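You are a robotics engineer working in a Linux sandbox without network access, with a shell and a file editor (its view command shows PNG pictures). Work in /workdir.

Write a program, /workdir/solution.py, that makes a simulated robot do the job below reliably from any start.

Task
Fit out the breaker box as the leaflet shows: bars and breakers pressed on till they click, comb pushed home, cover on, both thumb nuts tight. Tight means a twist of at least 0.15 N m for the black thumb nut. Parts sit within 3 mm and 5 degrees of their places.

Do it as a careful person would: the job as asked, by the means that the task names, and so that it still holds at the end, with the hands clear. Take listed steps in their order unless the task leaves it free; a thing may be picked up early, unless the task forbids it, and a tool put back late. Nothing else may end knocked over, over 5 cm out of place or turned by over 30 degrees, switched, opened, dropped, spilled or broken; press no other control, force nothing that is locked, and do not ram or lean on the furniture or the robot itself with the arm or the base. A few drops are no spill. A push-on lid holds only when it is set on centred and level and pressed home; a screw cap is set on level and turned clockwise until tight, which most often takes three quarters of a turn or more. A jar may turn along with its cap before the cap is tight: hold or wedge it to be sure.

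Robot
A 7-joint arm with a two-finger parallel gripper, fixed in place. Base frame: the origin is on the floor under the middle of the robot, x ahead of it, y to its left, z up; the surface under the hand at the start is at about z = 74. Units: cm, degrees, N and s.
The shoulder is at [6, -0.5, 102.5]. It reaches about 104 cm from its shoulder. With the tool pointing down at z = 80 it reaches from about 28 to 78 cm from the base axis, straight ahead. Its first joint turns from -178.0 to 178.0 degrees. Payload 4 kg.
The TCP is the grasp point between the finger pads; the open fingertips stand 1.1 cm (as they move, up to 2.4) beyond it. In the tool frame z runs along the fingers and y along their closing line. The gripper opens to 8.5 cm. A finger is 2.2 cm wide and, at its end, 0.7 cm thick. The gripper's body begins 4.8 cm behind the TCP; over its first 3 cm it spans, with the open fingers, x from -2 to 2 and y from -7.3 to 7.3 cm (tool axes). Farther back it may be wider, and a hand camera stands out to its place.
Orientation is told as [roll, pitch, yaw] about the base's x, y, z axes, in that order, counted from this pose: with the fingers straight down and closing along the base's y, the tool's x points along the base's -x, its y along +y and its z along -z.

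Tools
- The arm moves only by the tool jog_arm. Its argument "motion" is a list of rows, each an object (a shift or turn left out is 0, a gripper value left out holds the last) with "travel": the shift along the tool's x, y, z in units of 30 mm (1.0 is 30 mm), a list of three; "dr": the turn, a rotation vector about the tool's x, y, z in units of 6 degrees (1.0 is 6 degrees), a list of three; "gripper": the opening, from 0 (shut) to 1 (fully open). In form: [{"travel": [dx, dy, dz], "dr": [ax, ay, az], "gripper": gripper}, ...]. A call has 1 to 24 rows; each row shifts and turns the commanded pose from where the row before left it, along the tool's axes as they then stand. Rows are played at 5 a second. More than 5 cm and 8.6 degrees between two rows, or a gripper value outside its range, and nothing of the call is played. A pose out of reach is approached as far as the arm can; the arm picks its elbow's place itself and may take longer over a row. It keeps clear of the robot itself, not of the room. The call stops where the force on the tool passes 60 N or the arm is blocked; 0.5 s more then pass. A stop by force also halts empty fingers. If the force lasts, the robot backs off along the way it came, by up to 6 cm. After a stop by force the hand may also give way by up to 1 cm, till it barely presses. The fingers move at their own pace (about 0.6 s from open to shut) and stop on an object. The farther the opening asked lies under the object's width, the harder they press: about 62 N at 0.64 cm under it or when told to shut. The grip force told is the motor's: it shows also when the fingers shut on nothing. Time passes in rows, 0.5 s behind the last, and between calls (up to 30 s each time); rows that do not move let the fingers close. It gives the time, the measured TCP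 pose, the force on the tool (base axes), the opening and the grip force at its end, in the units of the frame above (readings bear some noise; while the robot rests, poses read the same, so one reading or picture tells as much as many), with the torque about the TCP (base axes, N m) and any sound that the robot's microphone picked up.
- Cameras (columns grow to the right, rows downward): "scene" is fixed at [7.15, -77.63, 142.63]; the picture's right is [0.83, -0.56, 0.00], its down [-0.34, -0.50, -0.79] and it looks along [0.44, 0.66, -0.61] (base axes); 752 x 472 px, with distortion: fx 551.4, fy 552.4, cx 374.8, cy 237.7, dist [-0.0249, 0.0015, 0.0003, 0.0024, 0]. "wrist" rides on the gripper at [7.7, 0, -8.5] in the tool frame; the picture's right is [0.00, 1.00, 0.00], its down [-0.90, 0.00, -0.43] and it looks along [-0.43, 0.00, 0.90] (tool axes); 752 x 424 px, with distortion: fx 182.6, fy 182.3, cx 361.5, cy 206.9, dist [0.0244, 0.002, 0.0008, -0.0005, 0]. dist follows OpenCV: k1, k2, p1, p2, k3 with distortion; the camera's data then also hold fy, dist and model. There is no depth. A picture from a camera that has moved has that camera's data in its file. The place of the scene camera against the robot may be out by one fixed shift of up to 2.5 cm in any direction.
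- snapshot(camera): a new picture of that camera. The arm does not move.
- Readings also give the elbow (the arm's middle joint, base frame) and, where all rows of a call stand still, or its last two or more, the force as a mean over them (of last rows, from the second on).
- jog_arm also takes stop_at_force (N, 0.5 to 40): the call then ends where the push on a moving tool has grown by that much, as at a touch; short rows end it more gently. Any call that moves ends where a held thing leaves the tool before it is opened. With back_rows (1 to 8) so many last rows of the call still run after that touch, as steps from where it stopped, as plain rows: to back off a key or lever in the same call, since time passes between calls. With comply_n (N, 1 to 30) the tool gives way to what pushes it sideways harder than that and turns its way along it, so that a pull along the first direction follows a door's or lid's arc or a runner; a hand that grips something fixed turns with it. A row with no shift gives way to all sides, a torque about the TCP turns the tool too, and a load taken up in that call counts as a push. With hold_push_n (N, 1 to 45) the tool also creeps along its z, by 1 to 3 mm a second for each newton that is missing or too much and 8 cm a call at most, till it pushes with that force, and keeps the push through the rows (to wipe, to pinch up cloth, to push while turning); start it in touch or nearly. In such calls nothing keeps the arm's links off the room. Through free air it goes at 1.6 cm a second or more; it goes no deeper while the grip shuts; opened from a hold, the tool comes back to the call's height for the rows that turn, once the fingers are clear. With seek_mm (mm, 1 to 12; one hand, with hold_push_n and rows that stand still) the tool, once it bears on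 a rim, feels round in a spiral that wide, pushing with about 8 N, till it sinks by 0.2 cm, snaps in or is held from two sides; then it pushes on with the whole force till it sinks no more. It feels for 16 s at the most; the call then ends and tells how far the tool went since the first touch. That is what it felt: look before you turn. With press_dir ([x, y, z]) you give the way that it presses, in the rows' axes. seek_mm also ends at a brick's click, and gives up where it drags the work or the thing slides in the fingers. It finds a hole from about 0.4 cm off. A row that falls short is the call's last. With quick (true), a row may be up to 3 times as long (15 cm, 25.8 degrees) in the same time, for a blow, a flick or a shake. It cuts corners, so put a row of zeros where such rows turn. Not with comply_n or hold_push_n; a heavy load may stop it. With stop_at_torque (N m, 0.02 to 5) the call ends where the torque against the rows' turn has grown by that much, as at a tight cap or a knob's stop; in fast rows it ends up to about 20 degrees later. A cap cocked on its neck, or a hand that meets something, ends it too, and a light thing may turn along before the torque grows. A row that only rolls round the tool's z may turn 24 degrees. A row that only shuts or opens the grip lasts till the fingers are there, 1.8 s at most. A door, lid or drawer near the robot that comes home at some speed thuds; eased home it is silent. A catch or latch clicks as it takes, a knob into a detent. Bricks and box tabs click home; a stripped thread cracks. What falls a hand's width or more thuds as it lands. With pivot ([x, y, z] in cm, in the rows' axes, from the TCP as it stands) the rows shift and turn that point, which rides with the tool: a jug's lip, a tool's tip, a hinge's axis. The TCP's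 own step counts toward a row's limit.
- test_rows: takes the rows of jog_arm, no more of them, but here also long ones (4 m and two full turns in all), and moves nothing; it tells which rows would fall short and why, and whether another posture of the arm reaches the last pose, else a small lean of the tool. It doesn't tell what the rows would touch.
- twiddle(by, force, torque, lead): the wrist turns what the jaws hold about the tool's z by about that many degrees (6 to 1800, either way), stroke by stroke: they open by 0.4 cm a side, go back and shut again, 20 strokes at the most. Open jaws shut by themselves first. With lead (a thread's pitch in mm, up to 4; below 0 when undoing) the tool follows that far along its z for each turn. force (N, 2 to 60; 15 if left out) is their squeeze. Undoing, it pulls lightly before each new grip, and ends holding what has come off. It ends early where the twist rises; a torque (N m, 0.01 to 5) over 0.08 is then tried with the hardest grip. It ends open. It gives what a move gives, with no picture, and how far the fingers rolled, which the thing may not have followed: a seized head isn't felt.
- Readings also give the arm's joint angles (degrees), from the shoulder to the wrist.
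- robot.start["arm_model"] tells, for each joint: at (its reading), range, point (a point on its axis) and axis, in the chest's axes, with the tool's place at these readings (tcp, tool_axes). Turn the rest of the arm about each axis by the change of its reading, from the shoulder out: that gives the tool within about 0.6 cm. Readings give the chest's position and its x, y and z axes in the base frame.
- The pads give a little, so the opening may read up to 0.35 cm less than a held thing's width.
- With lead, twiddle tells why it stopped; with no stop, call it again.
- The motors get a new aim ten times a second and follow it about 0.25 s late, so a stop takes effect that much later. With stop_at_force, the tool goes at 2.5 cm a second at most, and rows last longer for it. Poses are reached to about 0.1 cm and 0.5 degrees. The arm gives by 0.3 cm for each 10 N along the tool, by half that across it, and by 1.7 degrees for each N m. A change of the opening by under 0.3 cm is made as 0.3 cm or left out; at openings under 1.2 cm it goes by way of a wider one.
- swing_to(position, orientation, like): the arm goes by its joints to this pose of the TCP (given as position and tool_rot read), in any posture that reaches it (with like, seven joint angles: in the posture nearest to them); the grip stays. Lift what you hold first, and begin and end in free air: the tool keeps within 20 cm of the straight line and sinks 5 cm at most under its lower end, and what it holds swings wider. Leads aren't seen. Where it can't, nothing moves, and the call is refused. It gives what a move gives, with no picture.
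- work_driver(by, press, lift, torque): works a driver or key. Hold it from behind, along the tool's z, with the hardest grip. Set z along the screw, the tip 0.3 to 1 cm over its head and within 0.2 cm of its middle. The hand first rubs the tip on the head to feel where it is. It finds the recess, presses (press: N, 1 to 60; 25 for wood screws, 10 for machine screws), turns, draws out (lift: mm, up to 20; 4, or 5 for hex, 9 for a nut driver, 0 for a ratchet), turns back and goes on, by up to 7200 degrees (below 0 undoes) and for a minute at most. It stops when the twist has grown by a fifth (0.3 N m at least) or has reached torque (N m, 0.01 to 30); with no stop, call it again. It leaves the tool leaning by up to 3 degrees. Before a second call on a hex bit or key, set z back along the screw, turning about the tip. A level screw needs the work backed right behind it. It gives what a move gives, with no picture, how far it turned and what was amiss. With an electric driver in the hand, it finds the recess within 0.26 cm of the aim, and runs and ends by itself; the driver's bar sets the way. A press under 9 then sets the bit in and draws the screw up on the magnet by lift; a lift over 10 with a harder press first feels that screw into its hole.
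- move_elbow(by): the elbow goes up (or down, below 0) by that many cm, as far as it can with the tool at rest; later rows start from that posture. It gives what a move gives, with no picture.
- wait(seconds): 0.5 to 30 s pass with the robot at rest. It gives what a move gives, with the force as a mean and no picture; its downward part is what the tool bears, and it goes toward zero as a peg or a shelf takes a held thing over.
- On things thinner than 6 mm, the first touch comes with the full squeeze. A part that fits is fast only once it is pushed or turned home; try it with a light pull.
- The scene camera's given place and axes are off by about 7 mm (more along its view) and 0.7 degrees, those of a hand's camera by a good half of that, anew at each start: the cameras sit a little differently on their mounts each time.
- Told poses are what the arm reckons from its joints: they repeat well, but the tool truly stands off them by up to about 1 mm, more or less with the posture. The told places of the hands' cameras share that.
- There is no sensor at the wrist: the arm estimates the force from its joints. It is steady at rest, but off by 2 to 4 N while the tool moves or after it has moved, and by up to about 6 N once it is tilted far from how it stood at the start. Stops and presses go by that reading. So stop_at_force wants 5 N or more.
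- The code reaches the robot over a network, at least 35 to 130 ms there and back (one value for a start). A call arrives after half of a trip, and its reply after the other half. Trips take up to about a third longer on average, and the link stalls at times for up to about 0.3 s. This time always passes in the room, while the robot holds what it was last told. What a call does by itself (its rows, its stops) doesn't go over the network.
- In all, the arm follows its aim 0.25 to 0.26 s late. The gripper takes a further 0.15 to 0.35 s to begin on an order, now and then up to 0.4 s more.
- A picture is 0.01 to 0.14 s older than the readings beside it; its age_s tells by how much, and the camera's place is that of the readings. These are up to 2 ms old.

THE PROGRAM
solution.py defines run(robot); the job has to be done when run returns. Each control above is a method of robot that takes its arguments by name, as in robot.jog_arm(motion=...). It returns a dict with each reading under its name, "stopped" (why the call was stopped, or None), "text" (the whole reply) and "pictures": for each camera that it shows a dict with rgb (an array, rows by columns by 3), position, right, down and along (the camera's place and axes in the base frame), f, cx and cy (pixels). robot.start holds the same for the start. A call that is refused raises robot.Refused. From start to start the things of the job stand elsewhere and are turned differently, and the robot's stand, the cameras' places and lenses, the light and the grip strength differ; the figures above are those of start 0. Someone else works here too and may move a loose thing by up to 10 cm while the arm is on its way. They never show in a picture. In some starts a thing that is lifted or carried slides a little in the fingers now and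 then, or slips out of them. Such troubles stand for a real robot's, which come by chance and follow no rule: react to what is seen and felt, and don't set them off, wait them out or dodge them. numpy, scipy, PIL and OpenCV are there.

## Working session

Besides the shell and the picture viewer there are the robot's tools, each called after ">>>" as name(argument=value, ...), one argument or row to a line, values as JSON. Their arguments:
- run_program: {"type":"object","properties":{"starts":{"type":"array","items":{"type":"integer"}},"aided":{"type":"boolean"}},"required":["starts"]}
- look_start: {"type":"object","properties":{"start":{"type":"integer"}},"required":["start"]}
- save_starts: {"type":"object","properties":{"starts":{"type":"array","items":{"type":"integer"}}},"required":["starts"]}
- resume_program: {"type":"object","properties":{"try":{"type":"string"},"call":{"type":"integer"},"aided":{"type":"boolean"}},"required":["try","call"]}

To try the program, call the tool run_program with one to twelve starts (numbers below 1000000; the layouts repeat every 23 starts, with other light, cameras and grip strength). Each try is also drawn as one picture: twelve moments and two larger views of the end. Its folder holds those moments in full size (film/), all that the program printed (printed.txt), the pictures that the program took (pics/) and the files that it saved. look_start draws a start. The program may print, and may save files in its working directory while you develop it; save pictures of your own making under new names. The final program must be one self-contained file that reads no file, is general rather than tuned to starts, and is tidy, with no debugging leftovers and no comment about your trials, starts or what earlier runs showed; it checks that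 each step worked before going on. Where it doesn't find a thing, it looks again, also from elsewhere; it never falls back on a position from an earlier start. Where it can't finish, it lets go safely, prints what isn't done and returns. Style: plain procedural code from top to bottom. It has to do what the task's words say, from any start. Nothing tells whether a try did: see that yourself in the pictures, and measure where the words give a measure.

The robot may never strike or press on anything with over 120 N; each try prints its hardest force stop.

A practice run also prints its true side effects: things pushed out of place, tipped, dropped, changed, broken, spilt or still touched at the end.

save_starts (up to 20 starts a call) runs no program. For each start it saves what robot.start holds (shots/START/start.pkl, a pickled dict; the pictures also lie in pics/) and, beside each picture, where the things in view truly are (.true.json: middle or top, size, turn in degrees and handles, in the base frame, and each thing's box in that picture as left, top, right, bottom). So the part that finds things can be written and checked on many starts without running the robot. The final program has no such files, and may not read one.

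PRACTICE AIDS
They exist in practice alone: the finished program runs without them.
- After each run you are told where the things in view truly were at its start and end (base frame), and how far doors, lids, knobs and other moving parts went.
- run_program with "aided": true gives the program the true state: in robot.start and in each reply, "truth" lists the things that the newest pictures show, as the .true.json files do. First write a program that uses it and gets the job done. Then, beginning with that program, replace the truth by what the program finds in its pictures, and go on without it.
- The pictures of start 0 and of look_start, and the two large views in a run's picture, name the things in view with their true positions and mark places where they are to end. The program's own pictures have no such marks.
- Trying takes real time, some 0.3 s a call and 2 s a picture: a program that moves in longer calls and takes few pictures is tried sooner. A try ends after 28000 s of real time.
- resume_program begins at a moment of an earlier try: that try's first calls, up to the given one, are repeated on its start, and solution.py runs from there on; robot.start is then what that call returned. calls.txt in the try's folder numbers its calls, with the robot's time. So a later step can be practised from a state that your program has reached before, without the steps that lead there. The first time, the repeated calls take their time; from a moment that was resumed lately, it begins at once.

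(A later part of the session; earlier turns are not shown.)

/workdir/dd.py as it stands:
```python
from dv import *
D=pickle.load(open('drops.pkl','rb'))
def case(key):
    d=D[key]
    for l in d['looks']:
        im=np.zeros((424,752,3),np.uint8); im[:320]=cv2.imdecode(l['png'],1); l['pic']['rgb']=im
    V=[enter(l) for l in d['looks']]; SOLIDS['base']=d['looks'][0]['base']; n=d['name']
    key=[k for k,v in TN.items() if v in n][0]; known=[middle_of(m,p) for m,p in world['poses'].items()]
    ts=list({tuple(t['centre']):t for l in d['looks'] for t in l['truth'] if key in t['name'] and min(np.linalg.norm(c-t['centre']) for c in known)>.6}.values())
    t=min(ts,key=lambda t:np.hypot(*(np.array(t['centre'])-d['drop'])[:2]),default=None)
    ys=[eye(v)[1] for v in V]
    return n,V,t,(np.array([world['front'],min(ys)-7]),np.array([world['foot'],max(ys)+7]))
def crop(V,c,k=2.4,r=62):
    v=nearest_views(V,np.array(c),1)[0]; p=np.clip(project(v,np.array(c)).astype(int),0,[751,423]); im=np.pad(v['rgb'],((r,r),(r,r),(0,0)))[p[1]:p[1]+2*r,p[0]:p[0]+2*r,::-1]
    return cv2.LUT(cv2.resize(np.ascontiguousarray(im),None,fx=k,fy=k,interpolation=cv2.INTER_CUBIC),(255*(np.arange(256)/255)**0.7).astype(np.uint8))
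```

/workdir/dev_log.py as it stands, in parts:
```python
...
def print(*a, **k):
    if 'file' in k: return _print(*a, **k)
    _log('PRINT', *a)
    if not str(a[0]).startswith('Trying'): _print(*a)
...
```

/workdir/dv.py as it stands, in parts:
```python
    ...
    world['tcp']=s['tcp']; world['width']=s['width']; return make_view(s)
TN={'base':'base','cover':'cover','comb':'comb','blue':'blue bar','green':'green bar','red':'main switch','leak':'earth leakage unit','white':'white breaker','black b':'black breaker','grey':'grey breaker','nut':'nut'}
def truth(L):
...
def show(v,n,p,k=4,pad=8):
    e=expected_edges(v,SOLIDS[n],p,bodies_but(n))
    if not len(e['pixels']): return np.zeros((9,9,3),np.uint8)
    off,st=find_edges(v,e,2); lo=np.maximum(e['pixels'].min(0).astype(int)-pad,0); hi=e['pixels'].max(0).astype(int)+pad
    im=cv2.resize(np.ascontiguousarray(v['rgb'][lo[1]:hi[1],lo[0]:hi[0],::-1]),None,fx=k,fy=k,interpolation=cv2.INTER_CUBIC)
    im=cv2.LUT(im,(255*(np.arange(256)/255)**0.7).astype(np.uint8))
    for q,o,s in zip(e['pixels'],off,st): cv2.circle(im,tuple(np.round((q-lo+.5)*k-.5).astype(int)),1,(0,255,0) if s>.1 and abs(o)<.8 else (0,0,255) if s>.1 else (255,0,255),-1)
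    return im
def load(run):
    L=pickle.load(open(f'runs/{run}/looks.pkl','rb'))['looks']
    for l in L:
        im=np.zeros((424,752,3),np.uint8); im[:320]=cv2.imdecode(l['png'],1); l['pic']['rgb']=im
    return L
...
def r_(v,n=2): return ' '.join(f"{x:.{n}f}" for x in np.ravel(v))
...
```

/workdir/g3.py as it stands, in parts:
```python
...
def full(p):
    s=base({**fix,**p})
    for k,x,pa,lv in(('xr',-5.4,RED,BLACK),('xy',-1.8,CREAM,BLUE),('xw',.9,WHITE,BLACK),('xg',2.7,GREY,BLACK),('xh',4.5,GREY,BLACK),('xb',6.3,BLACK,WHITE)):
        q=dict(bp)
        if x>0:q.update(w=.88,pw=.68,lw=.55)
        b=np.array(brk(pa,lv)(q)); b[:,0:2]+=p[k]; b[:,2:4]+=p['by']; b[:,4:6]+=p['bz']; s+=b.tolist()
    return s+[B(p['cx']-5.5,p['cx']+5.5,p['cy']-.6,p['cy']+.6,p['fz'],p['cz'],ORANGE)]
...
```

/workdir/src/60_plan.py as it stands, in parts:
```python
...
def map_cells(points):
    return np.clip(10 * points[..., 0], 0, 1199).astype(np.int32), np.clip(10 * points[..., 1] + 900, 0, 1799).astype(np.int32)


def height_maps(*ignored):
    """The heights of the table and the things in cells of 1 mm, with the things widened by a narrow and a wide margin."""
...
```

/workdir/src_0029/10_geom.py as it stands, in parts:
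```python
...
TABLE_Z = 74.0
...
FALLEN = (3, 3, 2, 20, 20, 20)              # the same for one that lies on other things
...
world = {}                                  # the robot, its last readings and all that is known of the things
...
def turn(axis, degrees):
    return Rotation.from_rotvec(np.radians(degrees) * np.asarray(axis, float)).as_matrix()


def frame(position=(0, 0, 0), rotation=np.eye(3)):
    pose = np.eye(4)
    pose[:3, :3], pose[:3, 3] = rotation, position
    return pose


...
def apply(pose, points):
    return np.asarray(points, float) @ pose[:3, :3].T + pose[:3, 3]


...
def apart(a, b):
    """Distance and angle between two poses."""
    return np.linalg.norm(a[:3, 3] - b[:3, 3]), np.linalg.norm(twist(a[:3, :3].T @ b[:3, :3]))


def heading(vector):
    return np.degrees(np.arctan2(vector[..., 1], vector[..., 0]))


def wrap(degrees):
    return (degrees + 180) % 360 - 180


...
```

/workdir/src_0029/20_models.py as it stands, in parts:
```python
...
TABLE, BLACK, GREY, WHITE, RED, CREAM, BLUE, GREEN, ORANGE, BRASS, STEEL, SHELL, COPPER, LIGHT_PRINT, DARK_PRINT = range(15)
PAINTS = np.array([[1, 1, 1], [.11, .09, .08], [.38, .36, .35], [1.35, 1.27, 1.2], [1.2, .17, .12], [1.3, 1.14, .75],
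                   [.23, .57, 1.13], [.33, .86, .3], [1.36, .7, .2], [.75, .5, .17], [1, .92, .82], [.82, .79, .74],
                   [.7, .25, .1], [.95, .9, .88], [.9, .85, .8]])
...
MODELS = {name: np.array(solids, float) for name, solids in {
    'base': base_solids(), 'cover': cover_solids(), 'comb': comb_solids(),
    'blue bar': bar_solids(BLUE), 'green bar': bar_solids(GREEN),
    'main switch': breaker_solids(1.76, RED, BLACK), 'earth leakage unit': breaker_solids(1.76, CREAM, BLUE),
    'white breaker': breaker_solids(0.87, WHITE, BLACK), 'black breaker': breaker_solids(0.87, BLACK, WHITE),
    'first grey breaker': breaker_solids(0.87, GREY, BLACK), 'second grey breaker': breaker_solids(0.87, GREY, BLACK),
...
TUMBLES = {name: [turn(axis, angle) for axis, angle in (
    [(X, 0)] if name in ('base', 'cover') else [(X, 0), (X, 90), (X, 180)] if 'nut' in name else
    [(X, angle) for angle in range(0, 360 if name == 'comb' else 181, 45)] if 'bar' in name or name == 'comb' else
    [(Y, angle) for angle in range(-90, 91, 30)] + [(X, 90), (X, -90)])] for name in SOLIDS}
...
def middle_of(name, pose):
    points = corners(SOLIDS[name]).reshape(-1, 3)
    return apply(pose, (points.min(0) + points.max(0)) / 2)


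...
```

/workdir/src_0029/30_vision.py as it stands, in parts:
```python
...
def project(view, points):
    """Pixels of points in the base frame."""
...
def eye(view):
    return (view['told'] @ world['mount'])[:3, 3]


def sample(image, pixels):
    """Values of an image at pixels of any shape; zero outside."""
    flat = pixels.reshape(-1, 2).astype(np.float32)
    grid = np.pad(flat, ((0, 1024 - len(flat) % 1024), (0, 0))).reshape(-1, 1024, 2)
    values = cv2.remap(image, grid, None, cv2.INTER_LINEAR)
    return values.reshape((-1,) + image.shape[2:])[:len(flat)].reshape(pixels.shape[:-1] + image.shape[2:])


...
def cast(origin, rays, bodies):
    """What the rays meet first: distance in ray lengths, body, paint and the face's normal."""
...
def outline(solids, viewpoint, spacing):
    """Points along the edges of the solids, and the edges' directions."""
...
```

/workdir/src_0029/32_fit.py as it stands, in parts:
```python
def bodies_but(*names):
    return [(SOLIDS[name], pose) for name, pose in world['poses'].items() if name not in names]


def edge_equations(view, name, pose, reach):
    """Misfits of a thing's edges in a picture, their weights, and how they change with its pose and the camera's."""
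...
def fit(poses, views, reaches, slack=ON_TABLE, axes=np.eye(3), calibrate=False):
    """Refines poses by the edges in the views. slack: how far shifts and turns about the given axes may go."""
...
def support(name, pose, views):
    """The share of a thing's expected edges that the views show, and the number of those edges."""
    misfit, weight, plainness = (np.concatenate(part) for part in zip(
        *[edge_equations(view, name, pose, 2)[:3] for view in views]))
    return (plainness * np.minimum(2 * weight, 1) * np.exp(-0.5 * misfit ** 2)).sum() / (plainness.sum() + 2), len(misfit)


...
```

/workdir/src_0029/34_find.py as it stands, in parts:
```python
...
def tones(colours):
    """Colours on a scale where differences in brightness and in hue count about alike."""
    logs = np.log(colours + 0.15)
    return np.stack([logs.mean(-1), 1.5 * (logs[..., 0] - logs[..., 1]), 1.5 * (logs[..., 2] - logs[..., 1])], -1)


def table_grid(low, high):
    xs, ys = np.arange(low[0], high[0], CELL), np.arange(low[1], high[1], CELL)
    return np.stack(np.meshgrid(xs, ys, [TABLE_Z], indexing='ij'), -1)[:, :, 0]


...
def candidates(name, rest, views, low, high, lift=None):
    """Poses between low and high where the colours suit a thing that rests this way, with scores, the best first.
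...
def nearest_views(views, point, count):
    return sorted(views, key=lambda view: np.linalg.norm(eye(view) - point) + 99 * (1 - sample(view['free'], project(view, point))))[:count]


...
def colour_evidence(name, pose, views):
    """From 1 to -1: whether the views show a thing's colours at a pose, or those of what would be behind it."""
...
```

View /workdir/v/a.png

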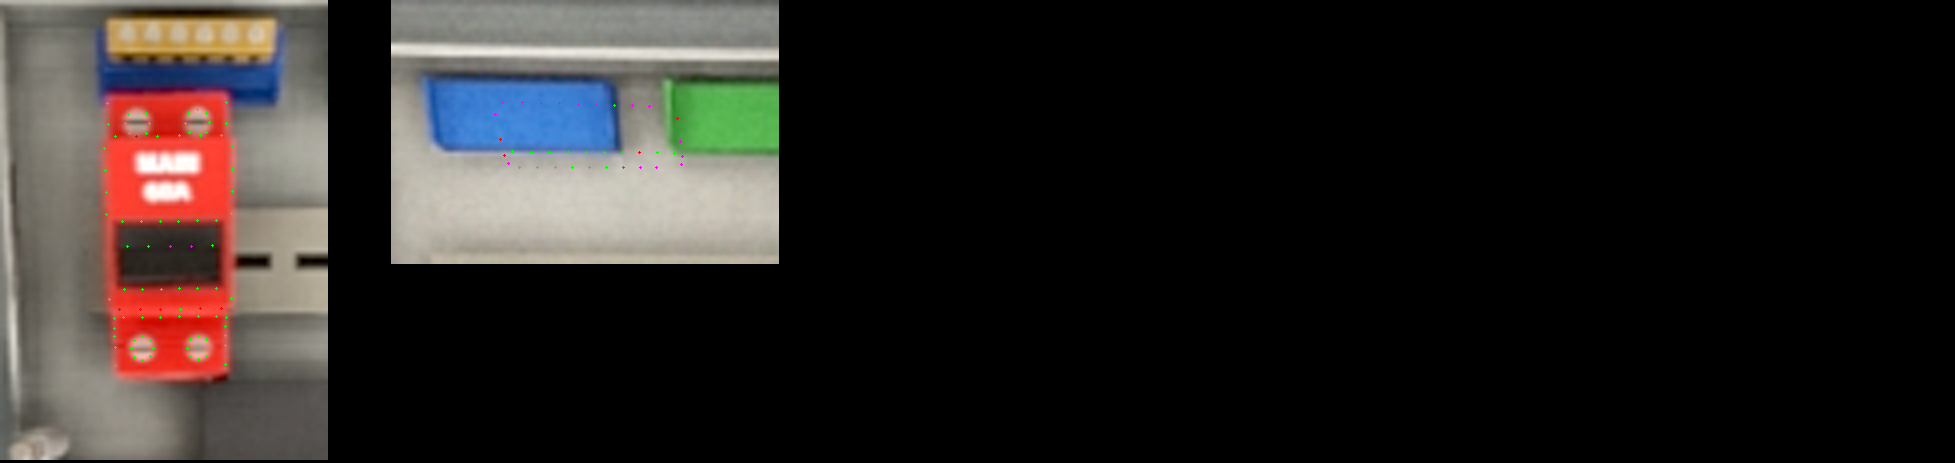

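```bash
cd /workdir; export OMP_NUM_THREADS=1 OPENBLAS_NUM_THREADS=1; cat mkdrops.py; cat > x.py <<'EOF'
from dd import *
print(' '.join(k[4:] for k in D))
ims=[]
for k in '4/219 8/97 11/20 18/60 18/86 22/161 22/45 17/43 11/91 7/37 11/83 4/287 17/188 18/121 16/54'.split():
    try: n,V,t,area=case('031/'+k); im=crop(V,t['centre'],2,62)
    except Exception as e: im=np.zeros((248,248,3),np.uint8); n='-'
    cv2.putText(im,k+' '+n[:12],(3,12),0,.45,(0,255,255)); ims.append(im)
cv2.imwrite('v/a.png',np.vstack([np.hstack(ims[i:i+5]) for i in (0,5,10)]))
EOF
python x.py
```

```text
"""collects first scans after drops -> /workdir/drops.pkl"""
import glob,re,pickle,sys,os
D=pickle.load(open('drops.pkl','rb')) if os.path.exists('drops.pkl') else {}
for f in sorted(glob.glob(f'runs/{sys.argv[1]}_start*/log.txt')):
    T=open(f).read().split('\n'); P=None
    for i,l in enumerate(T):
        m=re.search(r'DROP (.*?) \[(.*?)\]',l)
        if not m: continue
        sc=next((x for x in T[i:i+12] if 'scan#' in x and m.group(1) in x),None)
        if not sc or re.search(r', 8[7-9]\.\d\)|, 90\.\d\)|, \d\.\d\)',sc) or '{}' in sc and 'cover' not in sc: continue
        P=P or pickle.load(open(f.replace('log.txt','looks.pkl'),'rb'))['looks']; a,k=map(int,re.search(r'scan#(\d+):(\d+)',sc).groups())
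        D[f"{f[5:8]}/{f.split('start')[1][:-8]}/{a}"]=dict(name=m.group(1),looks=P[a:a+k],drop=eval(m.group(2)))
pickle.dump(D,open('drops.pkl','wb')); print(len(D))
11/15 11/20 11/72 11/83 11/91 12/17 12/26 12/41 12/124 12/167 12/228 16/18 16/54 16/89 16/153 16/160 16/165 17/15 17/30 17/43 17/55 17/188 17/215 18/15 18/27 18/37 18/45 18/53 18/60 18/86 18/116 18/121 18/148 2/15 2/25 2/37 2/47 2/83 2/88 22/15 22/26 22/38 22/45 22/129 22/141 22/161 22/199 22/211 22/215 4/43 4/51 4/191 4/219 4/239 4/250 4/287 7/15 7/26 7/37 7/41 7/78 7/86 7/93 7/97 7/101 8/15 8/27 8/43 8/59 8/97 8/112 8/119 8/130 8/135
```

View /workdir/v/a.png

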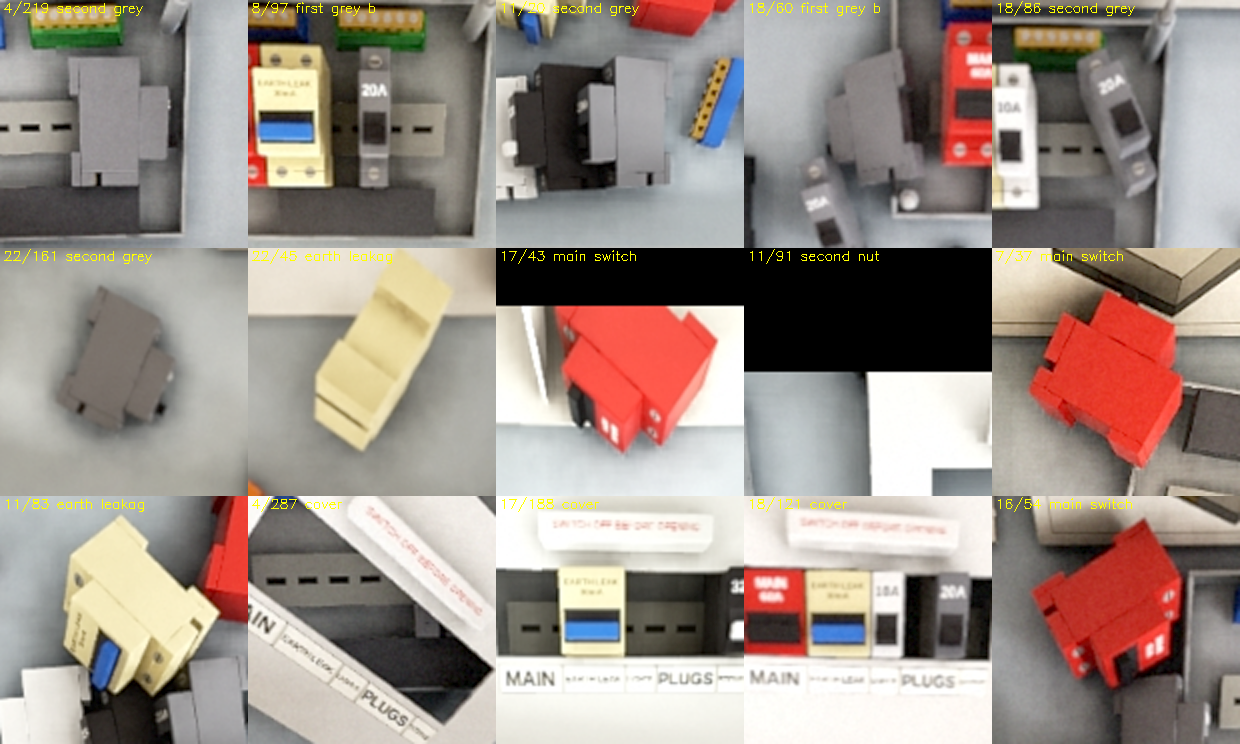

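```bash
cd /workdir; export OMP_NUM_THREADS=1 OPENBLAS_NUM_THREADS=1; cat > x.py <<'EOF'
from dd import *
S={}
for k in list(D)[::2]:
    n,V,t,area=case(k); v=V[1]; g=table_grid(*area)[::2,::2].reshape(-1,3); px=project(v,g); ok=sample(v['free'],px)>.99; g,px=g[ok],px[ok]
    B=bodies_but(n); dep,own,paint,nor=cast(eye(v),g-eye(v),B); T=tones(sample(v['image'],px)); names=[m for m in world['poses'] if m!=n]
    for p in set(paint):
        for up in (0,1):
            m=(paint==p)&((nor[:,2]>.7)==up)
            if m.sum()>8: S.setdefault((p,up),[]).append(T[m][np.random.randint(m.sum(),size=30)])
N='TABLE BLACK GREY WHITE RED CREAM BLUE GREEN ORANGE BRASS STEEL SHELL COPPER LP DP'.split()
for (p,up),v in sorted(S.items()):
    a=np.vstack(v); print(N[p],up,len(v),'model',r_(tones(PAINTS[p])),'| L',r_(np.percentile(a[:,0],[10,50,90])),'| a',r_(np.percentile(a[:,1],[10,50,90])),'| b',r_(np.percentile(a[:,2],[10,50,90])))
EOF
python x.py
```

```text
TABLE 1 37 model 0.14 0.00 0.00 | L -0.56 0.01 0.22 | a -0.01 0.01 0.10 | b -0.10 -0.03 0.00
BLACK 0 12 model -1.41 0.12 -0.06 | L -1.78 -1.36 -0.76 | a 0.01 0.07 0.17 | b -0.18 -0.07 0.01
BLACK 1 27 model -1.41 0.12 -0.06 | L -1.68 -1.27 -0.13 | a 0.03 0.12 0.23 | b -0.20 -0.10 -0.01
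GREY 0 18 model -0.67 0.06 -0.03 | L -1.45 -0.71 -0.35 | a 0.02 0.08 0.17 | b -0.12 -0.05 0.03
GREY 1 26 model -0.67 0.06 -0.03 | L -1.01 -0.73 -0.27 | a 0.06 0.10 0.15 | b -0.11 -0.04 0.00
WHITE 0 9 model 0.35 0.08 -0.08 | L -0.78 -0.18 0.22 | a 0.06 0.11 0.17 | b -0.24 -0.12 -0.05
WHITE 1 9 model 0.35 0.08 -0.08 | L -0.04 0.30 0.46 | a 0.05 0.09 0.11 | b -0.13 -0.09 -0.05
RED 0 8 model -0.72 2.16 -0.25 | L -1.04 -0.67 -0.02 | a 0.13 0.88 2.18 | b -0.53 -0.28 -0.06
RED 1 11 model -0.72 2.16 -0.25 | L -0.97 -0.62 -0.08 | a 0.15 2.01 2.35 | b -0.28 -0.21 -0.07
CREAM 0 5 model 0.17 0.18 -0.54 | L -0.75 -0.19 0.13 | a 0.11 0.20 0.27 | b -0.72 -0.52 -0.29
CREAM 1 7 model 0.17 0.18 -0.54 | L -0.02 0.23 0.36 | a 0.07 0.14 0.20 | b -0.55 -0.42 -0.31
BLUE 0 11 model -0.35 -0.96 0.86 | L -1.61 -0.94 -0.14 | a -0.88 -0.23 1.62 | b -0.13 0.56 1.04
BLUE 1 15 model -0.35 -0.96 0.86 | L -1.45 -0.55 -0.24 | a -1.00 -0.26 0.09 | b -0.06 0.77 0.92
GREEN 0 6 model -0.51 -1.12 -1.21 | L -1.72 -1.19 -0.35 | a -1.30 -0.99 -0.51 | b -1.22 -1.04 -0.56
GREEN 1 17 model -0.51 -1.12 -1.21 | L -1.48 -0.90 -0.48 | a -1.18 -0.79 0.06 | b -1.27 -1.09 -0.37
ORANGE 0 4 model -0.27 0.86 -1.33 | L -1.13 -0.46 -0.34 | a 0.62 0.87 1.25 | b -1.19 -0.89 -0.41
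ORANGE 1 8 model -0.27 0.86 -1.33 | L -0.68 -0.35 -0.22 | a 0.09 0.76 1.14 | b -1.59 -1.33 -0.15
BRASS 0 4 model -0.56 0.49 -1.06 | L -1.38 -0.88 -0.68 | a 0.24 0.47 0.54 | b -1.04 -0.95 -0.20
BRASS 1 15 model -0.56 0.49 -1.06 | L -0.69 -0.31 0.04 | a 0.22 0.38 0.48 | b -1.20 -0.81 -0.43
STEEL 0 3 model 0.06 0.11 -0.15 | L -0.45 -0.19 -0.06 | a 0.05 0.06 0.12 | b -0.14 -0.11 -0.10
STEEL 1 21 model 0.06 0.11 -0.15 | L -1.09 -0.10 0.16 | a 0.08 0.10 0.28 | b -0.31 -0.15 -0.11
SHELL 0 25 model -0.07 0.05 -0.08 | L -1.27 -0.66 0.07 | a 0.02 0.07 0.41 | b -0.27 -0.08 -0.02
SHELL 1 24 model -0.07 0.05 -0.08 | L -1.00 -0.37 0.15 | a 0.04 0.08 0.15 | b -0.17 -0.09 -0.05
COPPER 1 1 model -0.82 1.13 -0.71 | L -1.33 -0.80 -0.35 | a 0.01 0.06 0.34 | b -0.55 -0.14 -0.05
LP 1 5 model 0.06 0.07 -0.03 | L -1.25 -0.13 0.18 | a 0.04 0.07 0.19 | b -0.08 -0.04 -0.01
```

```bash
cd /workdir; export OMP_NUM_THREADS=1 OPENBLAS_NUM_THREADS=1; cat > gt.py <<'EOF'
"""true poses of dropped things -> gt.pkl"""
from dd import *
import os
part=int(sys.argv[1]); f=f'gt{part}.pkl'; G=pickle.load(open(f,'rb')) if os.path.exists(f) else {}
for k in list(D)[part::2]:
    if k in G: continue
    n,V,t,area=case(k)
    if t is None: continue
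    c=np.array(t['centre']); near=nearest_views(V,c,3); mid=middle_of(n,np.eye(4)); R=[]
    for az in range(0,360 if 2<t['tilt']<178 else 1,15):
        z=turn(Z,az)@turn(Y,t['tilt'])
        for sp in range(0,1 if 'nut' in n else 360,15 if t['tilt']>2 else 5):
            r=z@turn(Z,sp)
            if 'nut' in n or abs(r[2,0])>.9 or abs(wrap(2*(heading(r[:,0])-t['yaw'])))<24: R.append(r)
    P=[frame(c-r@mid,r) for r in R]
    def quick(p):
        m,w,pl,_=edge_equations(near[0],n,p,4); return (w*np.exp(-.5*(m/2.5)**2)).sum()/(len(w)+5)
    P=sorted(P,key=lambda p:-quick(p))[:10]
    F=[fit({n:p},near,(5,4,3,2,2),FALLEN)[n] for p in P]; F=[p for p in F if np.linalg.norm(middle_of(n,p)-c)<.6] or P[:1]
    p=max(F,key=lambda p:support(n,p,near)[0]); G[k]=p
    print(k[4:],n,f'q{support(n,p,near)[0]:.2f} ce{colour_evidence(n,p,near):.2f}','up',r_(p[2,:3],1),flush=True)
    pickle.dump(G,open(f,'wb'))
EOF
(timeout 560 python gt.py 0 > o0.txt 2>&1 &  timeout 560 python gt.py 1 > o1.txt 2>&1; wait); cat o0.txt o1.txt | grep -v "bar q0.[6-9]" | sed 's/ breaker//; s/earth leakage unit/elu/' | paste - - | column -t -s$'\t'
```

```text
bash: column: command not found
```

```bash
cd /workdir; cat o0.txt o1.txt | grep -v "bar q0.[6-9]" | sed 's/ breaker//; s/earth leakage unit/elu/' | sort -k2 | paste - -
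```

```text
22/129 black q0.81 ce0.85 up -0.9 -0.0 0.3	4/250 black q0.86 ce0.93 up -1.0 -0.1 0.2
16/153 black q0.88 ce0.65 up 0.0 0.0 1.0	7/93 black q0.89 ce0.91 up -1.0 -0.0 -0.0
8/119 black q0.89 ce0.95 up 1.0 0.0 -0.0	7/97 comb q0.65 ce0.72 up 0.2 0.2 -0.9
22/141 comb q0.78 ce0.84 up -0.0 -0.0 -1.0	16/160 comb q0.83 ce0.74 up -0.0 1.0 -0.1
4/239 comb q0.85 ce0.82 up 0.0 0.0 1.0	8/130 comb q0.90 ce0.84 up -0.0 1.0 -0.0
18/116 comb q0.97 ce0.87 up 0.0 0.1 1.0	22/199 cover q0.85 ce0.59 up -0.0 -0.0 1.0
17/188 cover q0.90 ce0.78 up -0.0 -0.0 1.0	12/228 cover q0.92 ce0.52 up -0.1 0.0 1.0
16/165 cover q0.92 ce0.74 up 0.0 0.2 1.0	18/121 cover q0.92 ce0.74 up 0.1 0.0 1.0
7/101 cover q0.93 ce0.55 up -0.0 -0.0 1.0	4/287 cover q0.93 ce0.60 up -0.2 0.1 1.0
22/45 elu q0.68 ce0.76 up 0.0 -0.2 -1.0	18/45 elu q0.85 ce0.34 up 0.0 -0.0 1.0
8/59 elu q0.85 ce0.64 up -0.0 -0.0 1.0	11/83 elu q0.85 ce0.67 up 0.9 -0.1 0.4
7/41 elu q0.88 ce0.73 up -1.0 -0.3 -0.1	2/47 elu q0.89 ce0.37 up -0.0 -0.0 1.0
17/55 elu q0.89 ce0.60 up 1.0 -0.0 -0.0	16/89 elu q0.93 ce0.68 up 1.0 -0.0 -0.0
18/60 first grey q0.46 ce0.26 up 0.9 -0.1 -0.4	8/97 first grey q0.54 ce-0.19 up -0.1 0.0 1.0
2/83 first grey q0.57 ce-0.28 up -0.1 0.0 1.0	7/86 first grey q0.59 ce0.22 up -0.0 0.0 1.0
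12/124 first grey q0.70 ce-0.00 up 1.0 -0.0 -0.0	22/211 first nut q0.71 ce0.87 up -1.0 -0.0 -0.0
18/148 first nut q0.84 ce0.86 up -0.0 -0.0 1.0	17/215 first nut q0.87 ce0.86 up -0.0 -0.2 -1.0
16/54 main switch q0.71 ce0.90 up -0.9 -0.0 0.3	7/37 main switch q0.71 ce0.98 up 1.0 0.3 0.1
17/43 main switch q0.77 ce0.89 up -1.0 -0.0 -0.0	12/41 main switch q0.83 ce0.73 up -0.0 -0.1 1.0
2/37 main switch q0.85 ce0.95 up -1.0 -0.0 -0.0	18/37 main switch q0.86 ce0.65 up -0.0 -0.0 1.0
4/51 main switch q0.87 ce0.96 up 1.0 -0.0 -0.0	22/38 main switch q0.88 ce0.68 up -0.0 0.0 1.0
8/43 main switch q0.90 ce0.68 up -0.0 0.0 1.0	11/20 second grey q0.16 ce-0.49 up 1.0 0.1 0.2
4/219 second grey q0.30 ce-0.53 up -0.9 0.4 0.2	18/86 second grey q0.47 ce0.12 up 0.0 -0.1 1.0
2/88 second grey q0.63 ce-0.05 up 0.1 0.0 1.0	22/161 second grey q0.64 ce0.39 up -1.0 -0.0 -0.0
8/112 second grey q0.66 ce0.09 up -0.0 0.0 1.0	12/167 second grey q0.70 ce-0.49 up -1.0 -0.0 -0.0
11/91 second nut q0.47 ce0.54 up -0.5 -0.0 0.8	22/215 second nut q0.81 ce0.92 up 0.1 -0.1 1.0
18/53 white q0.79 ce0.53 up 0.0 -0.0 1.0	7/78 white q0.89 ce0.58 up -0.0 0.0 1.0
4/191 white q0.94 ce0.61 up -1.0 -0.0 -0.0	
```

```bash
cd /workdir; export OMP_NUM_THREADS=1 OPENBLAS_NUM_THREADS=1; cat >> dd.py <<'EOF'

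G={**pickle.load(open('gt0.pkl','rb')),**pickle.load(open('gt1.pkl','rb'))}
def tile(ims,cols,h=300,w=300):
    ims=[cv2.resize(i,None,fx=min(h/i.shape[0],w/i.shape[1]),fy=min(h/i.shape[0],w/i.shape[1]),interpolation=cv2.INTER_AREA)[:h,:w] for i in ims]
    ims=[np.pad(i,((0,h-i.shape[0]),(0,w-i.shape[1]),(0,0))) for i in ims]; ims+=[0*ims[0]]*(-len(ims)%cols)
    cv2.imwrite('v/a.png',np.vstack([np.hstack(ims[i:i+cols]) for i in range(0,len(ims),cols)]))
EOF
cat > x.py <<'EOF'
from dd import *
ims=[]
for k in '12/167 8/97 18/60 22/161 11/20'.split():
    n,V,t,area=case('031/'+k); p=G['031/'+k]
    ims+=[show(v,n,p,5) for v in nearest_views(V,p[:3,3],3)[::2]]
tile(ims[::2]+ims[1::2],5,330,270)
EOF
python x.py
```

```text
(no output)
```

View /workdir/v/a.png

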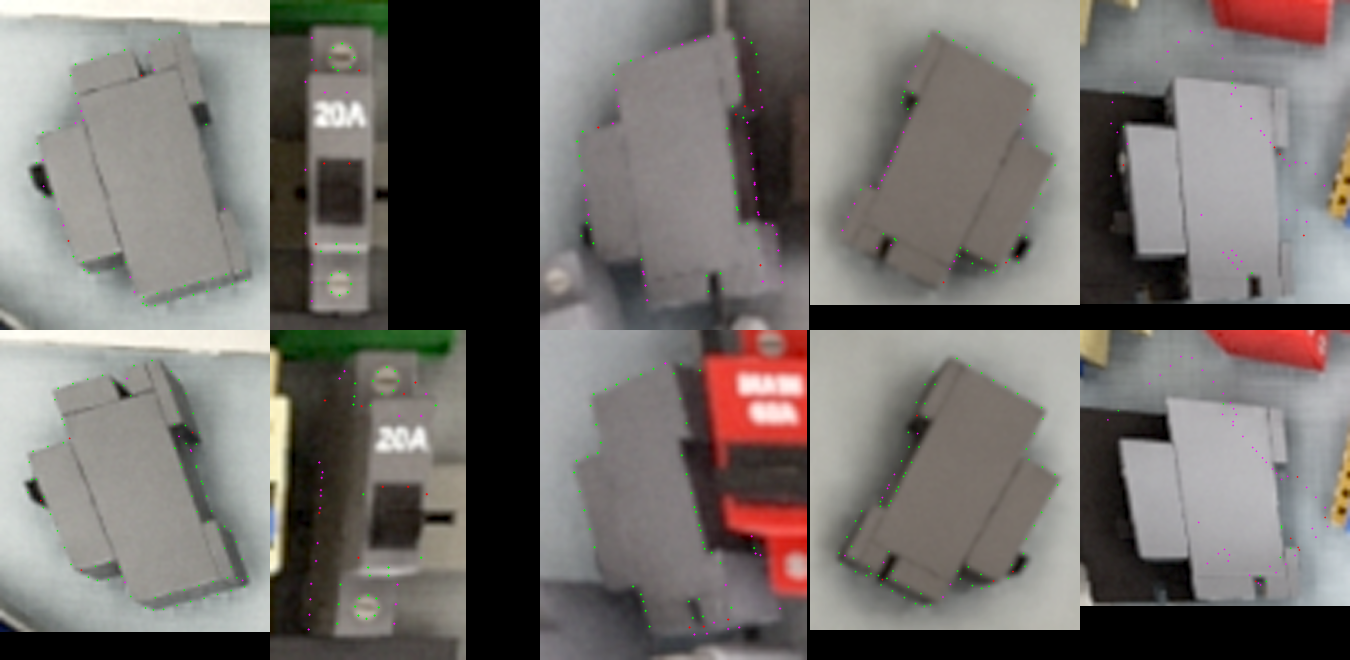

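```bash
cd /workdir; export OMP_NUM_THREADS=1 OPENBLAS_NUM_THREADS=1; cat > x.py <<'EOF'
from dd import *
def near(p,q,n): return np.linalg.norm(middle_of(n,p)-middle_of(n,q)),apart(p,q)[1]
for k in '12/167 12/124 8/97 2/83 18/60 22/161 11/20 4/219 18/86'.split():
    n,V,t,area=case('031/'+k); g=G['031/'+k]; t0=time.time()
    H=sorted([h for rest in TUMBLES[n] for lift in (0,1.2,4,5.5) for h in candidates(n,rest,V,*area,lift)[:3]],key=lambda h:-h[0])
    d=[np.linalg.norm(middle_of(n,h[1])-t['centre']) for h in H]
    print(k,t['tilt'],f'top {H[0][0]:.2f}',[(i,round(H[i][0],2),round(d[i],1),round(apart(H[i][1],g)[1])) for i in range(len(H)) if d[i]<1.5][:4],round(time.time()-t0))
EOF
python x.py 2>&1 | sed 's/np.float[0-9]*//g'
```

```text
12/167 90 top 0.55 [(36, (0.41), (1.4), 180), (38, (0.4), (1.2), 179), (40, (0.4), (1.5), 74)] 5
12/124 90 top 0.51 [(5, (0.47), (0.2), 180), (14, (0.44), (0.8), 5), (15, (0.43), (0.8), 15), (21, (0.43), (0.9), 180)] 3
8/97 0 top 0.70 [(0, (0.7), (0.5), 180)] 5
2/83 0 top 0.74 [(0, (0.74), (0.5), 179), (17, (0.52), (1.4), 131)] 5
18/60 113 top 0.67 [] 5
22/161 90 top 0.50 [(1, (0.49), (1.2), 5)] 2
11/20 67 top 0.61 [] 5
4/219 90 top 0.64 [] 5
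18/86 7 top 0.74 [(0, (0.74), (0.3), 9), (2, (0.65), (1.2), 175), (6, (0.61), (0.8), 65), (69, (0.41), (0.9), 73)] 5
```

```bash
cd /workdir; export OMP_NUM_THREADS=1 OPENBLAS_NUM_THREADS=1; cat > src/36_fallen.py <<'EOF'


# ---------------------------------------------------------------- finding fallen things

def inside(solids, points):
    return ((points[:, None] > solids[:, 0:6:2]) & (points[:, None] < solids[:, 1:6:2])).all(2).any(1)


def probes(name):
    """Points on a thing's outer edges with their directions and the normals of the faces that meet there,
    and points within it with their paints; all about the thing's middle and in random order."""
    solids, draw = MODELS[name], np.random.default_rng(0)
    points, ways = outline(solids, np.zeros(3), 0.2)
    first = np.where(np.abs(ways[:, 2:]) > 0.5, X, np.cross(ways, Z))
    second = np.cross(ways, first)
    signs = np.array([(1, 1), (1, -1), (-1, 1), (-1, -1)])
    filled = np.array([cast_free(solids, points - 0.02 * (a * first + b * second)) for a, b in signs])
    signs = signs[filled.argmax(0)]
    edges = np.stack([points - middle_of(name, np.eye(4)), ways, signs[:, :1] * first, signs[:, 1:] * second], 1)
    cloud = draw.uniform(solids[:, 0:6:2].min(0) + 0.15, solids[:, 1:6:2].max(0) - 0.15, (3000, 3))
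    paints = np.full(len(cloud), TABLE)
    for solid in solids[::-1]:
        paints[cast_free(solid[None], cloud)] = solid[6]
    return draw.permutation(edges[filled.sum(0) == 1])[:120], (cloud - middle_of(name, np.eye(4)))[paints != TABLE][:60], paints[paints != TABLE][:60]


def cast_free(solids, points):
    within = ((points[:, None] > solids[:, 0:6:2]) & (points[:, None] < solids[:, 1:6:2])).all(2)
    radial = np.linalg.norm(points[:, None, :2] - (solids[:, 0:4:2] + solids[:, 1:4:2]) / 2, axis=2)
    return (within & ((solids[:, 7] == 0) | (radial < (solids[:, 1] - solids[:, 0]) / 2))).any(1)


PAR = dict(tau=0.02, hue=1.5, colour=0.5, count=200000, known=0.25, keep=1500, tries=10)


def clues(name, view, grid):
    """A view as seen on a grid on the table: its edges that no known thing accounts for, by direction and in
    three sharpnesses, and how well each paint suits it."""
    pixels, origin = project(view, grid), eye(view)
    shown = sample(view['free'], pixels)
    seen = cv2.GaussianBlur(tones(sample(view['image'], pixels)).astype(np.float32), (0, 0), 0.8)
    _, owner, paint, normal = cast(origin, (grid - origin)[::2, ::2].reshape(-1, 3), bodies_but(name))
    known = np.c_[owner, paint, normal].reshape(*grid[::2, ::2].shape[:2], 5).repeat(2, 0).repeat(2, 1)[:grid.shape[0], :grid.shape[1]]
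    known[..., 0] += 50 * (grid[..., 0] < world['front']) + 100 * (grid[..., 0] > world['foot'])
    explained = cv2.morphologyEx(known.astype(np.float32), cv2.MORPH_GRADIENT, np.ones((3, 3))).max(2) > 0.1
    slopes = np.array(np.gradient(seen * [1, PAR['hue'], PAR['hue']], axis=(0, 1)))
    ways = np.array([turn(Z, 22.5 * k)[:2, 1] for k in range(8)])
    strength = np.linalg.norm(np.tensordot(ways, slopes, 1), axis=-1).astype(np.float32)
    edges = []
    for k in range(8):
        along = np.zeros((7, 7), np.float32)
        cv2.line(along, *(np.round(3 + s * 3 * np.array([ways[k, 0], -ways[k, 1]])).astype(int).tolist() for s in (1, -1)), 1)
        ridge = cv2.filter2D(strength[k] - strength[k - 4], -1, along / along.sum())
        ridge = np.maximum(ridge - np.maximum(cv2.morphologyEx(ridge, cv2.MORPH_OPEN, np.ones((7, 7))), 0), 0)
        ridge = ridge / (ridge + PAR['tau']) * np.where(explained, PAR['known'], 1) * cv2.erode(shown, np.ones((5, 5)))
        wide = [cv2.GaussianBlur(cv2.dilate(ridge, np.ones((size, size))), (0, 0), 0.4 * size + 0.4) for size in (5, 3, 1)]
        edges.append([each - 0.7 * cv2.blur(each, (41, 41)) for each in wide])
    off = seen - tones(PAINTS)[:, None, None]
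    misfit = (np.maximum(np.abs(off[..., 0] + 0.15) - 0.45, 0) / 0.25) ** 2
    misfit += (off[..., 1:] ** 2).sum(-1) / (0.15 + 0.3 * np.linalg.norm(tones(PAINTS)[:, 1:], axis=1)[:, None, None]) ** 2
    colours = (2 / (1 + misfit) - 1) * shown * (known[..., 1] != np.arange(len(PAINTS))[:, None, None])
    return np.array(edges, np.float32).swapaxes(0, 1), colours.astype(np.float32)


def clue_scores(middles, rotations, marks, sights, grid, level, share):
    """How well the clues suit a thing at many poses."""
    edges, cloud, paints = (part[:int(len(part) * share)] for part in marks)
    rotations, total = rotations.astype(np.float32), 0
    points, ways, first, second, inner = (np.einsum('nij,kj->ink', rotations, part.astype(np.float32), optimize=True)
                                          for part in (*edges.swapaxes(0, 1), cloud))
    for origin, edge_maps, colour_maps in sights:
        start = (middles - origin).T[..., None].astype(np.float32)
        rays, spots = points + start, []
        for ray in (rays, inner + start):
            spot = ray[:2] * (np.float32((TABLE_Z - origin[2]) / 0.15) / ray[2]) + np.float32((origin - grid[0, 0])[:2, None, None] / 0.15 + 0.5)
            spots.append([np.clip(spot[k].astype(np.int32), 0, grid.shape[k] - 1) for k in (0, 1)])
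        way = ways[:2] - rays[:2] * (ways[2] / rays[2])
        direction = (np.arctan2(way[1], way[0]) * np.float32(8 / np.pi) + np.float32(16.5)).astype(np.int32) & 7
        facing = [(normal * rays).sum(0) < 0 for normal in (first, second)]
        weight = np.minimum(np.hypot(*way), 1) * ((facing[0] | facing[1]) - np.float32(0.5) * (facing[0] & facing[1]))
        total = total + (weight * edge_maps[level][direction, spots[0][0], spots[0][1]]).sum(1) / (weight.sum(1) + 0.1)
        total = total + PAR['colour'] * colour_maps[paints, spots[1][0], spots[1][1]].mean(1)
    return total / len(sights)


def fallen_hints(name, views, low, high):
    """Likely poses of a thing that may lie in any way: many are drawn at random, and the best are bred."""
    draw, marks = np.random.default_rng(world['plans']), probes(name)
    xs, ys = np.arange(low[0] - 8, high[0] + 14, 0.15), np.arange(low[1] - 12, high[1] + 12, 0.15)
    grid = np.stack(np.meshgrid(xs, ys, [TABLE_Z], indexing='ij'), -1)[:, :, 0]
    sights = [(eye(view), *clues(name, view, grid)) for view in views]
    heights, count = height_maps(name)[0], PAR['count']
    if name == 'cover':
        rotations = Rotation.from_rotvec(draw.normal(0, 0.1, (count, 3))).as_matrix()
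    else:
        rests = np.array([turn(X, a) for a in (0, 0, 90, 180, 270)] + [turn(Y, a) for a in (90, 90, -90, -90)])
        rotations = Rotation.from_rotvec(draw.normal(0, 1, (count, 3)) * draw.choice([0, 0.2, 0.5], (count, 1))).as_matrix() @ rests[draw.integers(9, size=count)]
    rotations = Rotation.from_euler('z', draw.uniform(0, 7, (count, 1))).as_matrix() @ rotations
    middles = draw.uniform([*low, 0], [high[0] + 5, high[1], 0], (count, 3))
    scores = np.zeros(count)
    for part in np.array_split(np.arange(count), count // 2000):
        points = middles[part, None] + marks[0][:40, 0] @ rotations[part].swapaxes(1, 2)
        lowest, highest = TABLE_Z - points[..., 2].min(1), (heights[map_cells(points)] - points[..., 2]).max(1)
        middles[part, 2] = lowest + np.clip(draw.uniform(-0.3, 1.3, len(part)), 0, 1) * np.maximum(highest - lowest, 0)
        scores[part] = clue_scores(middles[part], rotations[part], marks, sights, grid, 0, 0.4)
    radius = np.linalg.norm(marks[0][:, 0], axis=1).max()
    for level, keep, reach, rounds in ((0, PAR['keep'], 0.6, 12), (0, 400, 0.4, 25), (1, 200, 0.25, 30), (2, 100, 0.12, 30)):
        best = np.argsort(-scores)[:keep]
        middles, rotations = middles[best], rotations[best]
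        scores = clue_scores(middles, rotations, marks, sights, grid, level, 1)
        for _ in range(rounds):
            steps = draw.normal(0, reach, (2, keep, 3)) * (draw.random((2, keep, 3)) < 0.5)
            tried = middles + steps[0], Rotation.from_rotvec(1.5 * steps[1] / radius).as_matrix() @ rotations
            new = clue_scores(*tried, marks, sights, grid, level, 1)
            better = new > scores
            middles[better], rotations[better], scores[better] = tried[0][better], tried[1][better], new[better]
    hints = []
    for k in np.argsort(-scores):
        pose = frame(middles[k], rotations[k]) @ frame(-middle_of(name, np.eye(4)))
        if len(hints) < PAR['tries'] and all(np.any(np.array(apart(pose, other)) > (1, 20)) for _, other in hints):
            hints.append((scores[k], pose))
    return hints
EOF
cat >> dd.py <<'EOF'
def err(n,p,g,t):
    d=np.linalg.norm(middle_of(n,p)-t['centre'])
    if 'nut' in n: return d,np.degrees(np.arccos(np.clip(p[:3,2]@g[:3,2],-1,1)))
    return d,min(apart(p@frame(rotation=turn(Z,a)),g)[1] for a in((0,180) if 'bar' in n else(0,)))
EOF
cat > tf2.py <<'EOF'
from dd import *
part=int(sys.argv[1]); keys=[k for k in G if len(sys.argv)<3 or sys.argv[2]=='all' or any(s in D[k]['name'] or s==k[4:] for s in sys.argv[2].split(','))]
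for a in sys.argv[3:]: PAR[a.split('=')[0]]=eval(a.split('=')[1])
for k in sorted(keys)[part::2]:
    n,V,t,area=case(k); g=G[k]; t0=time.time(); H=fallen_hints(n,V,*area)
    E=[err(n,p,g,t) for s,p in H]; hit=[i for i,e in enumerate(E) if e[0]<.8]
    print(k[4:],n[:10],f'top {H[0][0]:.2f}',*[f'#{i} {H[i][0]:.2f} {E[i][0]:.1f} {E[i][1]:.0f};' for i in hit[:2]],f'{time.time()-t0:.0f}s',flush=True)
EOF
cat > both2.sh <<'EOF'
export OMP_NUM_THREADS=1 OPENBLAS_NUM_THREADS=1
f=$1; shift; (timeout 570 python $f 0 "$@" > o0.txt 2>&1 & timeout 570 python $f 1 "$@" > o1.txt 2>&1; wait); cat o0.txt o1.txt
EOF
bash both2.sh tf2.py grey,cover,22/45,17/43,7/37,nut | sort -k2
```

```text
12/228 cover top 0.84 #0 0.84 0.1 180; #1 0.84 0.1 0; 6s
4/287 cover top 0.84 #0 0.84 0.2 180; #1 0.83 0.2 1; 5s
22/199 cover top 0.87 #0 0.87 0.2 180; #1 0.85 0.2 0; 5s
7/101 cover top 0.89 #0 0.89 0.3 1; #1 0.89 0.2 180; 5s
16/165 cover top 0.92 #0 0.92 0.1 1; #1 0.87 0.1 180; 6s
18/121 cover top 0.92 #0 0.92 0.2 1; #1 0.91 0.1 180; 6s
17/188 cover top 0.93 #0 0.93 0.2 180; #1 0.90 0.2 1; 6s
22/45 earth leak top 0.92 #0 0.92 0.2 180; #1 0.90 0.2 1; 5s
2/83 first grey top 0.52 #0 0.52 0.3 179; #9 0.44 0.5 178; 6s
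7/86 first grey top 0.52 #2 0.45 0.6 177; #4 0.44 0.7 13; 6s
18/60 first grey top 0.66 #0 0.66 0.2 3; #1 0.61 0.7 168; 6s
8/97 first grey top 0.71 6s
12/124 first grey top 0.83 #0 0.83 0.1 2; #1 0.81 0.1 178; 5s
17/215 first nut top 0.70 4s
18/148 first nut top 1.05 #0 1.05 0.2 39; #1 1.04 0.2 39; 4s
22/211 first nut top 1.06 #0 1.06 0.4 177; #1 1.04 0.3 175; 5s
17/43 main switc top 0.67 #1 0.65 0.5 175; #2 0.65 0.3 177; 5s
7/37 main switc top 1.01 #0 1.01 0.1 3; #1 0.96 0.1 178; 5s
4/219 second gre top 0.58 5s
2/88 second gre top 0.60 6s
11/20 second gre top 0.62 6s
12/167 second gre top 0.65 #0 0.65 0.1 2; #1 0.58 0.3 180; 6s
18/86 second gre top 0.66 #4 0.63 0.1 5; 6s
8/112 second gre top 0.72 6s
22/161 second gre top 0.82 #0 0.82 0.1 1; #2 0.73 0.3 27; 5s
11/91 second nut top 0.40 5s
22/215 second nut top 1.19 #0 1.19 0.1 7; #1 1.18 0.1 22; 5s
```

```bash
cd /workdir; export OMP_NUM_THREADS=1 OPENBLAS_NUM_THREADS=1; cat > x.py <<'EOF'
from dd import *
ims=[]
for k in '4/219 11/20 2/88 8/112 17/215 8/97'.split():
    n,V,t,area=case('031/'+k); H=fallen_hints(n,V,*area); v=nearest_views(V,np.array(t['centre']),1)[0]
    im=cv2.LUT(cv2.resize(np.ascontiguousarray(v['rgb'][...,::-1]),None,fx=2,fy=2,interpolation=cv2.INTER_CUBIC),(255*(np.arange(256)/255)**0.7).astype(np.uint8))
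    for (s,p),c in zip(H[:3][::-1],[(255,0,0),(0,255,255),(0,0,255)]):
        for q in project(v,apply(p,probes(n)[0][:,0]+middle_of(n,np.eye(4)))): cv2.circle(im,tuple((2*q).astype(int)),1,c,-1)
    c=(2*project(v,np.array(t['centre']))).astype(int); cv2.circle(im,tuple(c),4,(0,255,0),-1); x=int(np.clip(c[0]-250,0,1000)); ims.append(im[:400,x:x+500])
    print(k,[(round(float(s),2),r_(middle_of(n,p),0)) for s,p in H[:3]],t['centre'])
tile(ims,3,360,450)
EOF
python x.py
```

```text
4/219 [(0.58, '63 -18 76'), (0.55, '63 -17 77'), (0.55, '63 -18 74')] [67.3, -15.0, 76.2]
11/20 [(0.62, '67 22 75'), (0.62, '58 35 86'), (0.62, '67 23 77')] [62.2, 21.8, 76.2]
2/88 [(0.6, '51 -5 76'), (0.55, '52 -3 77'), (0.54, '51 -4 77')] [53.4, -4.1, 78.3]
8/112 [(0.72, '76 -0 78'), (0.72, '77 -4 76'), (0.72, '77 6 77')] [68.5, -4.0, 78.3]
17/215 [(0.7, '62 0 72'), (0.7, '62 0 73'), (0.7, '62 -0 72')] [59.9, 3.8, 81.2]
8/97 [(0.71, '77 0 77'), (0.71, '75 -0 80'), (0.7, '77 -1 76')] [68.5, -2.1, 78.3]
```

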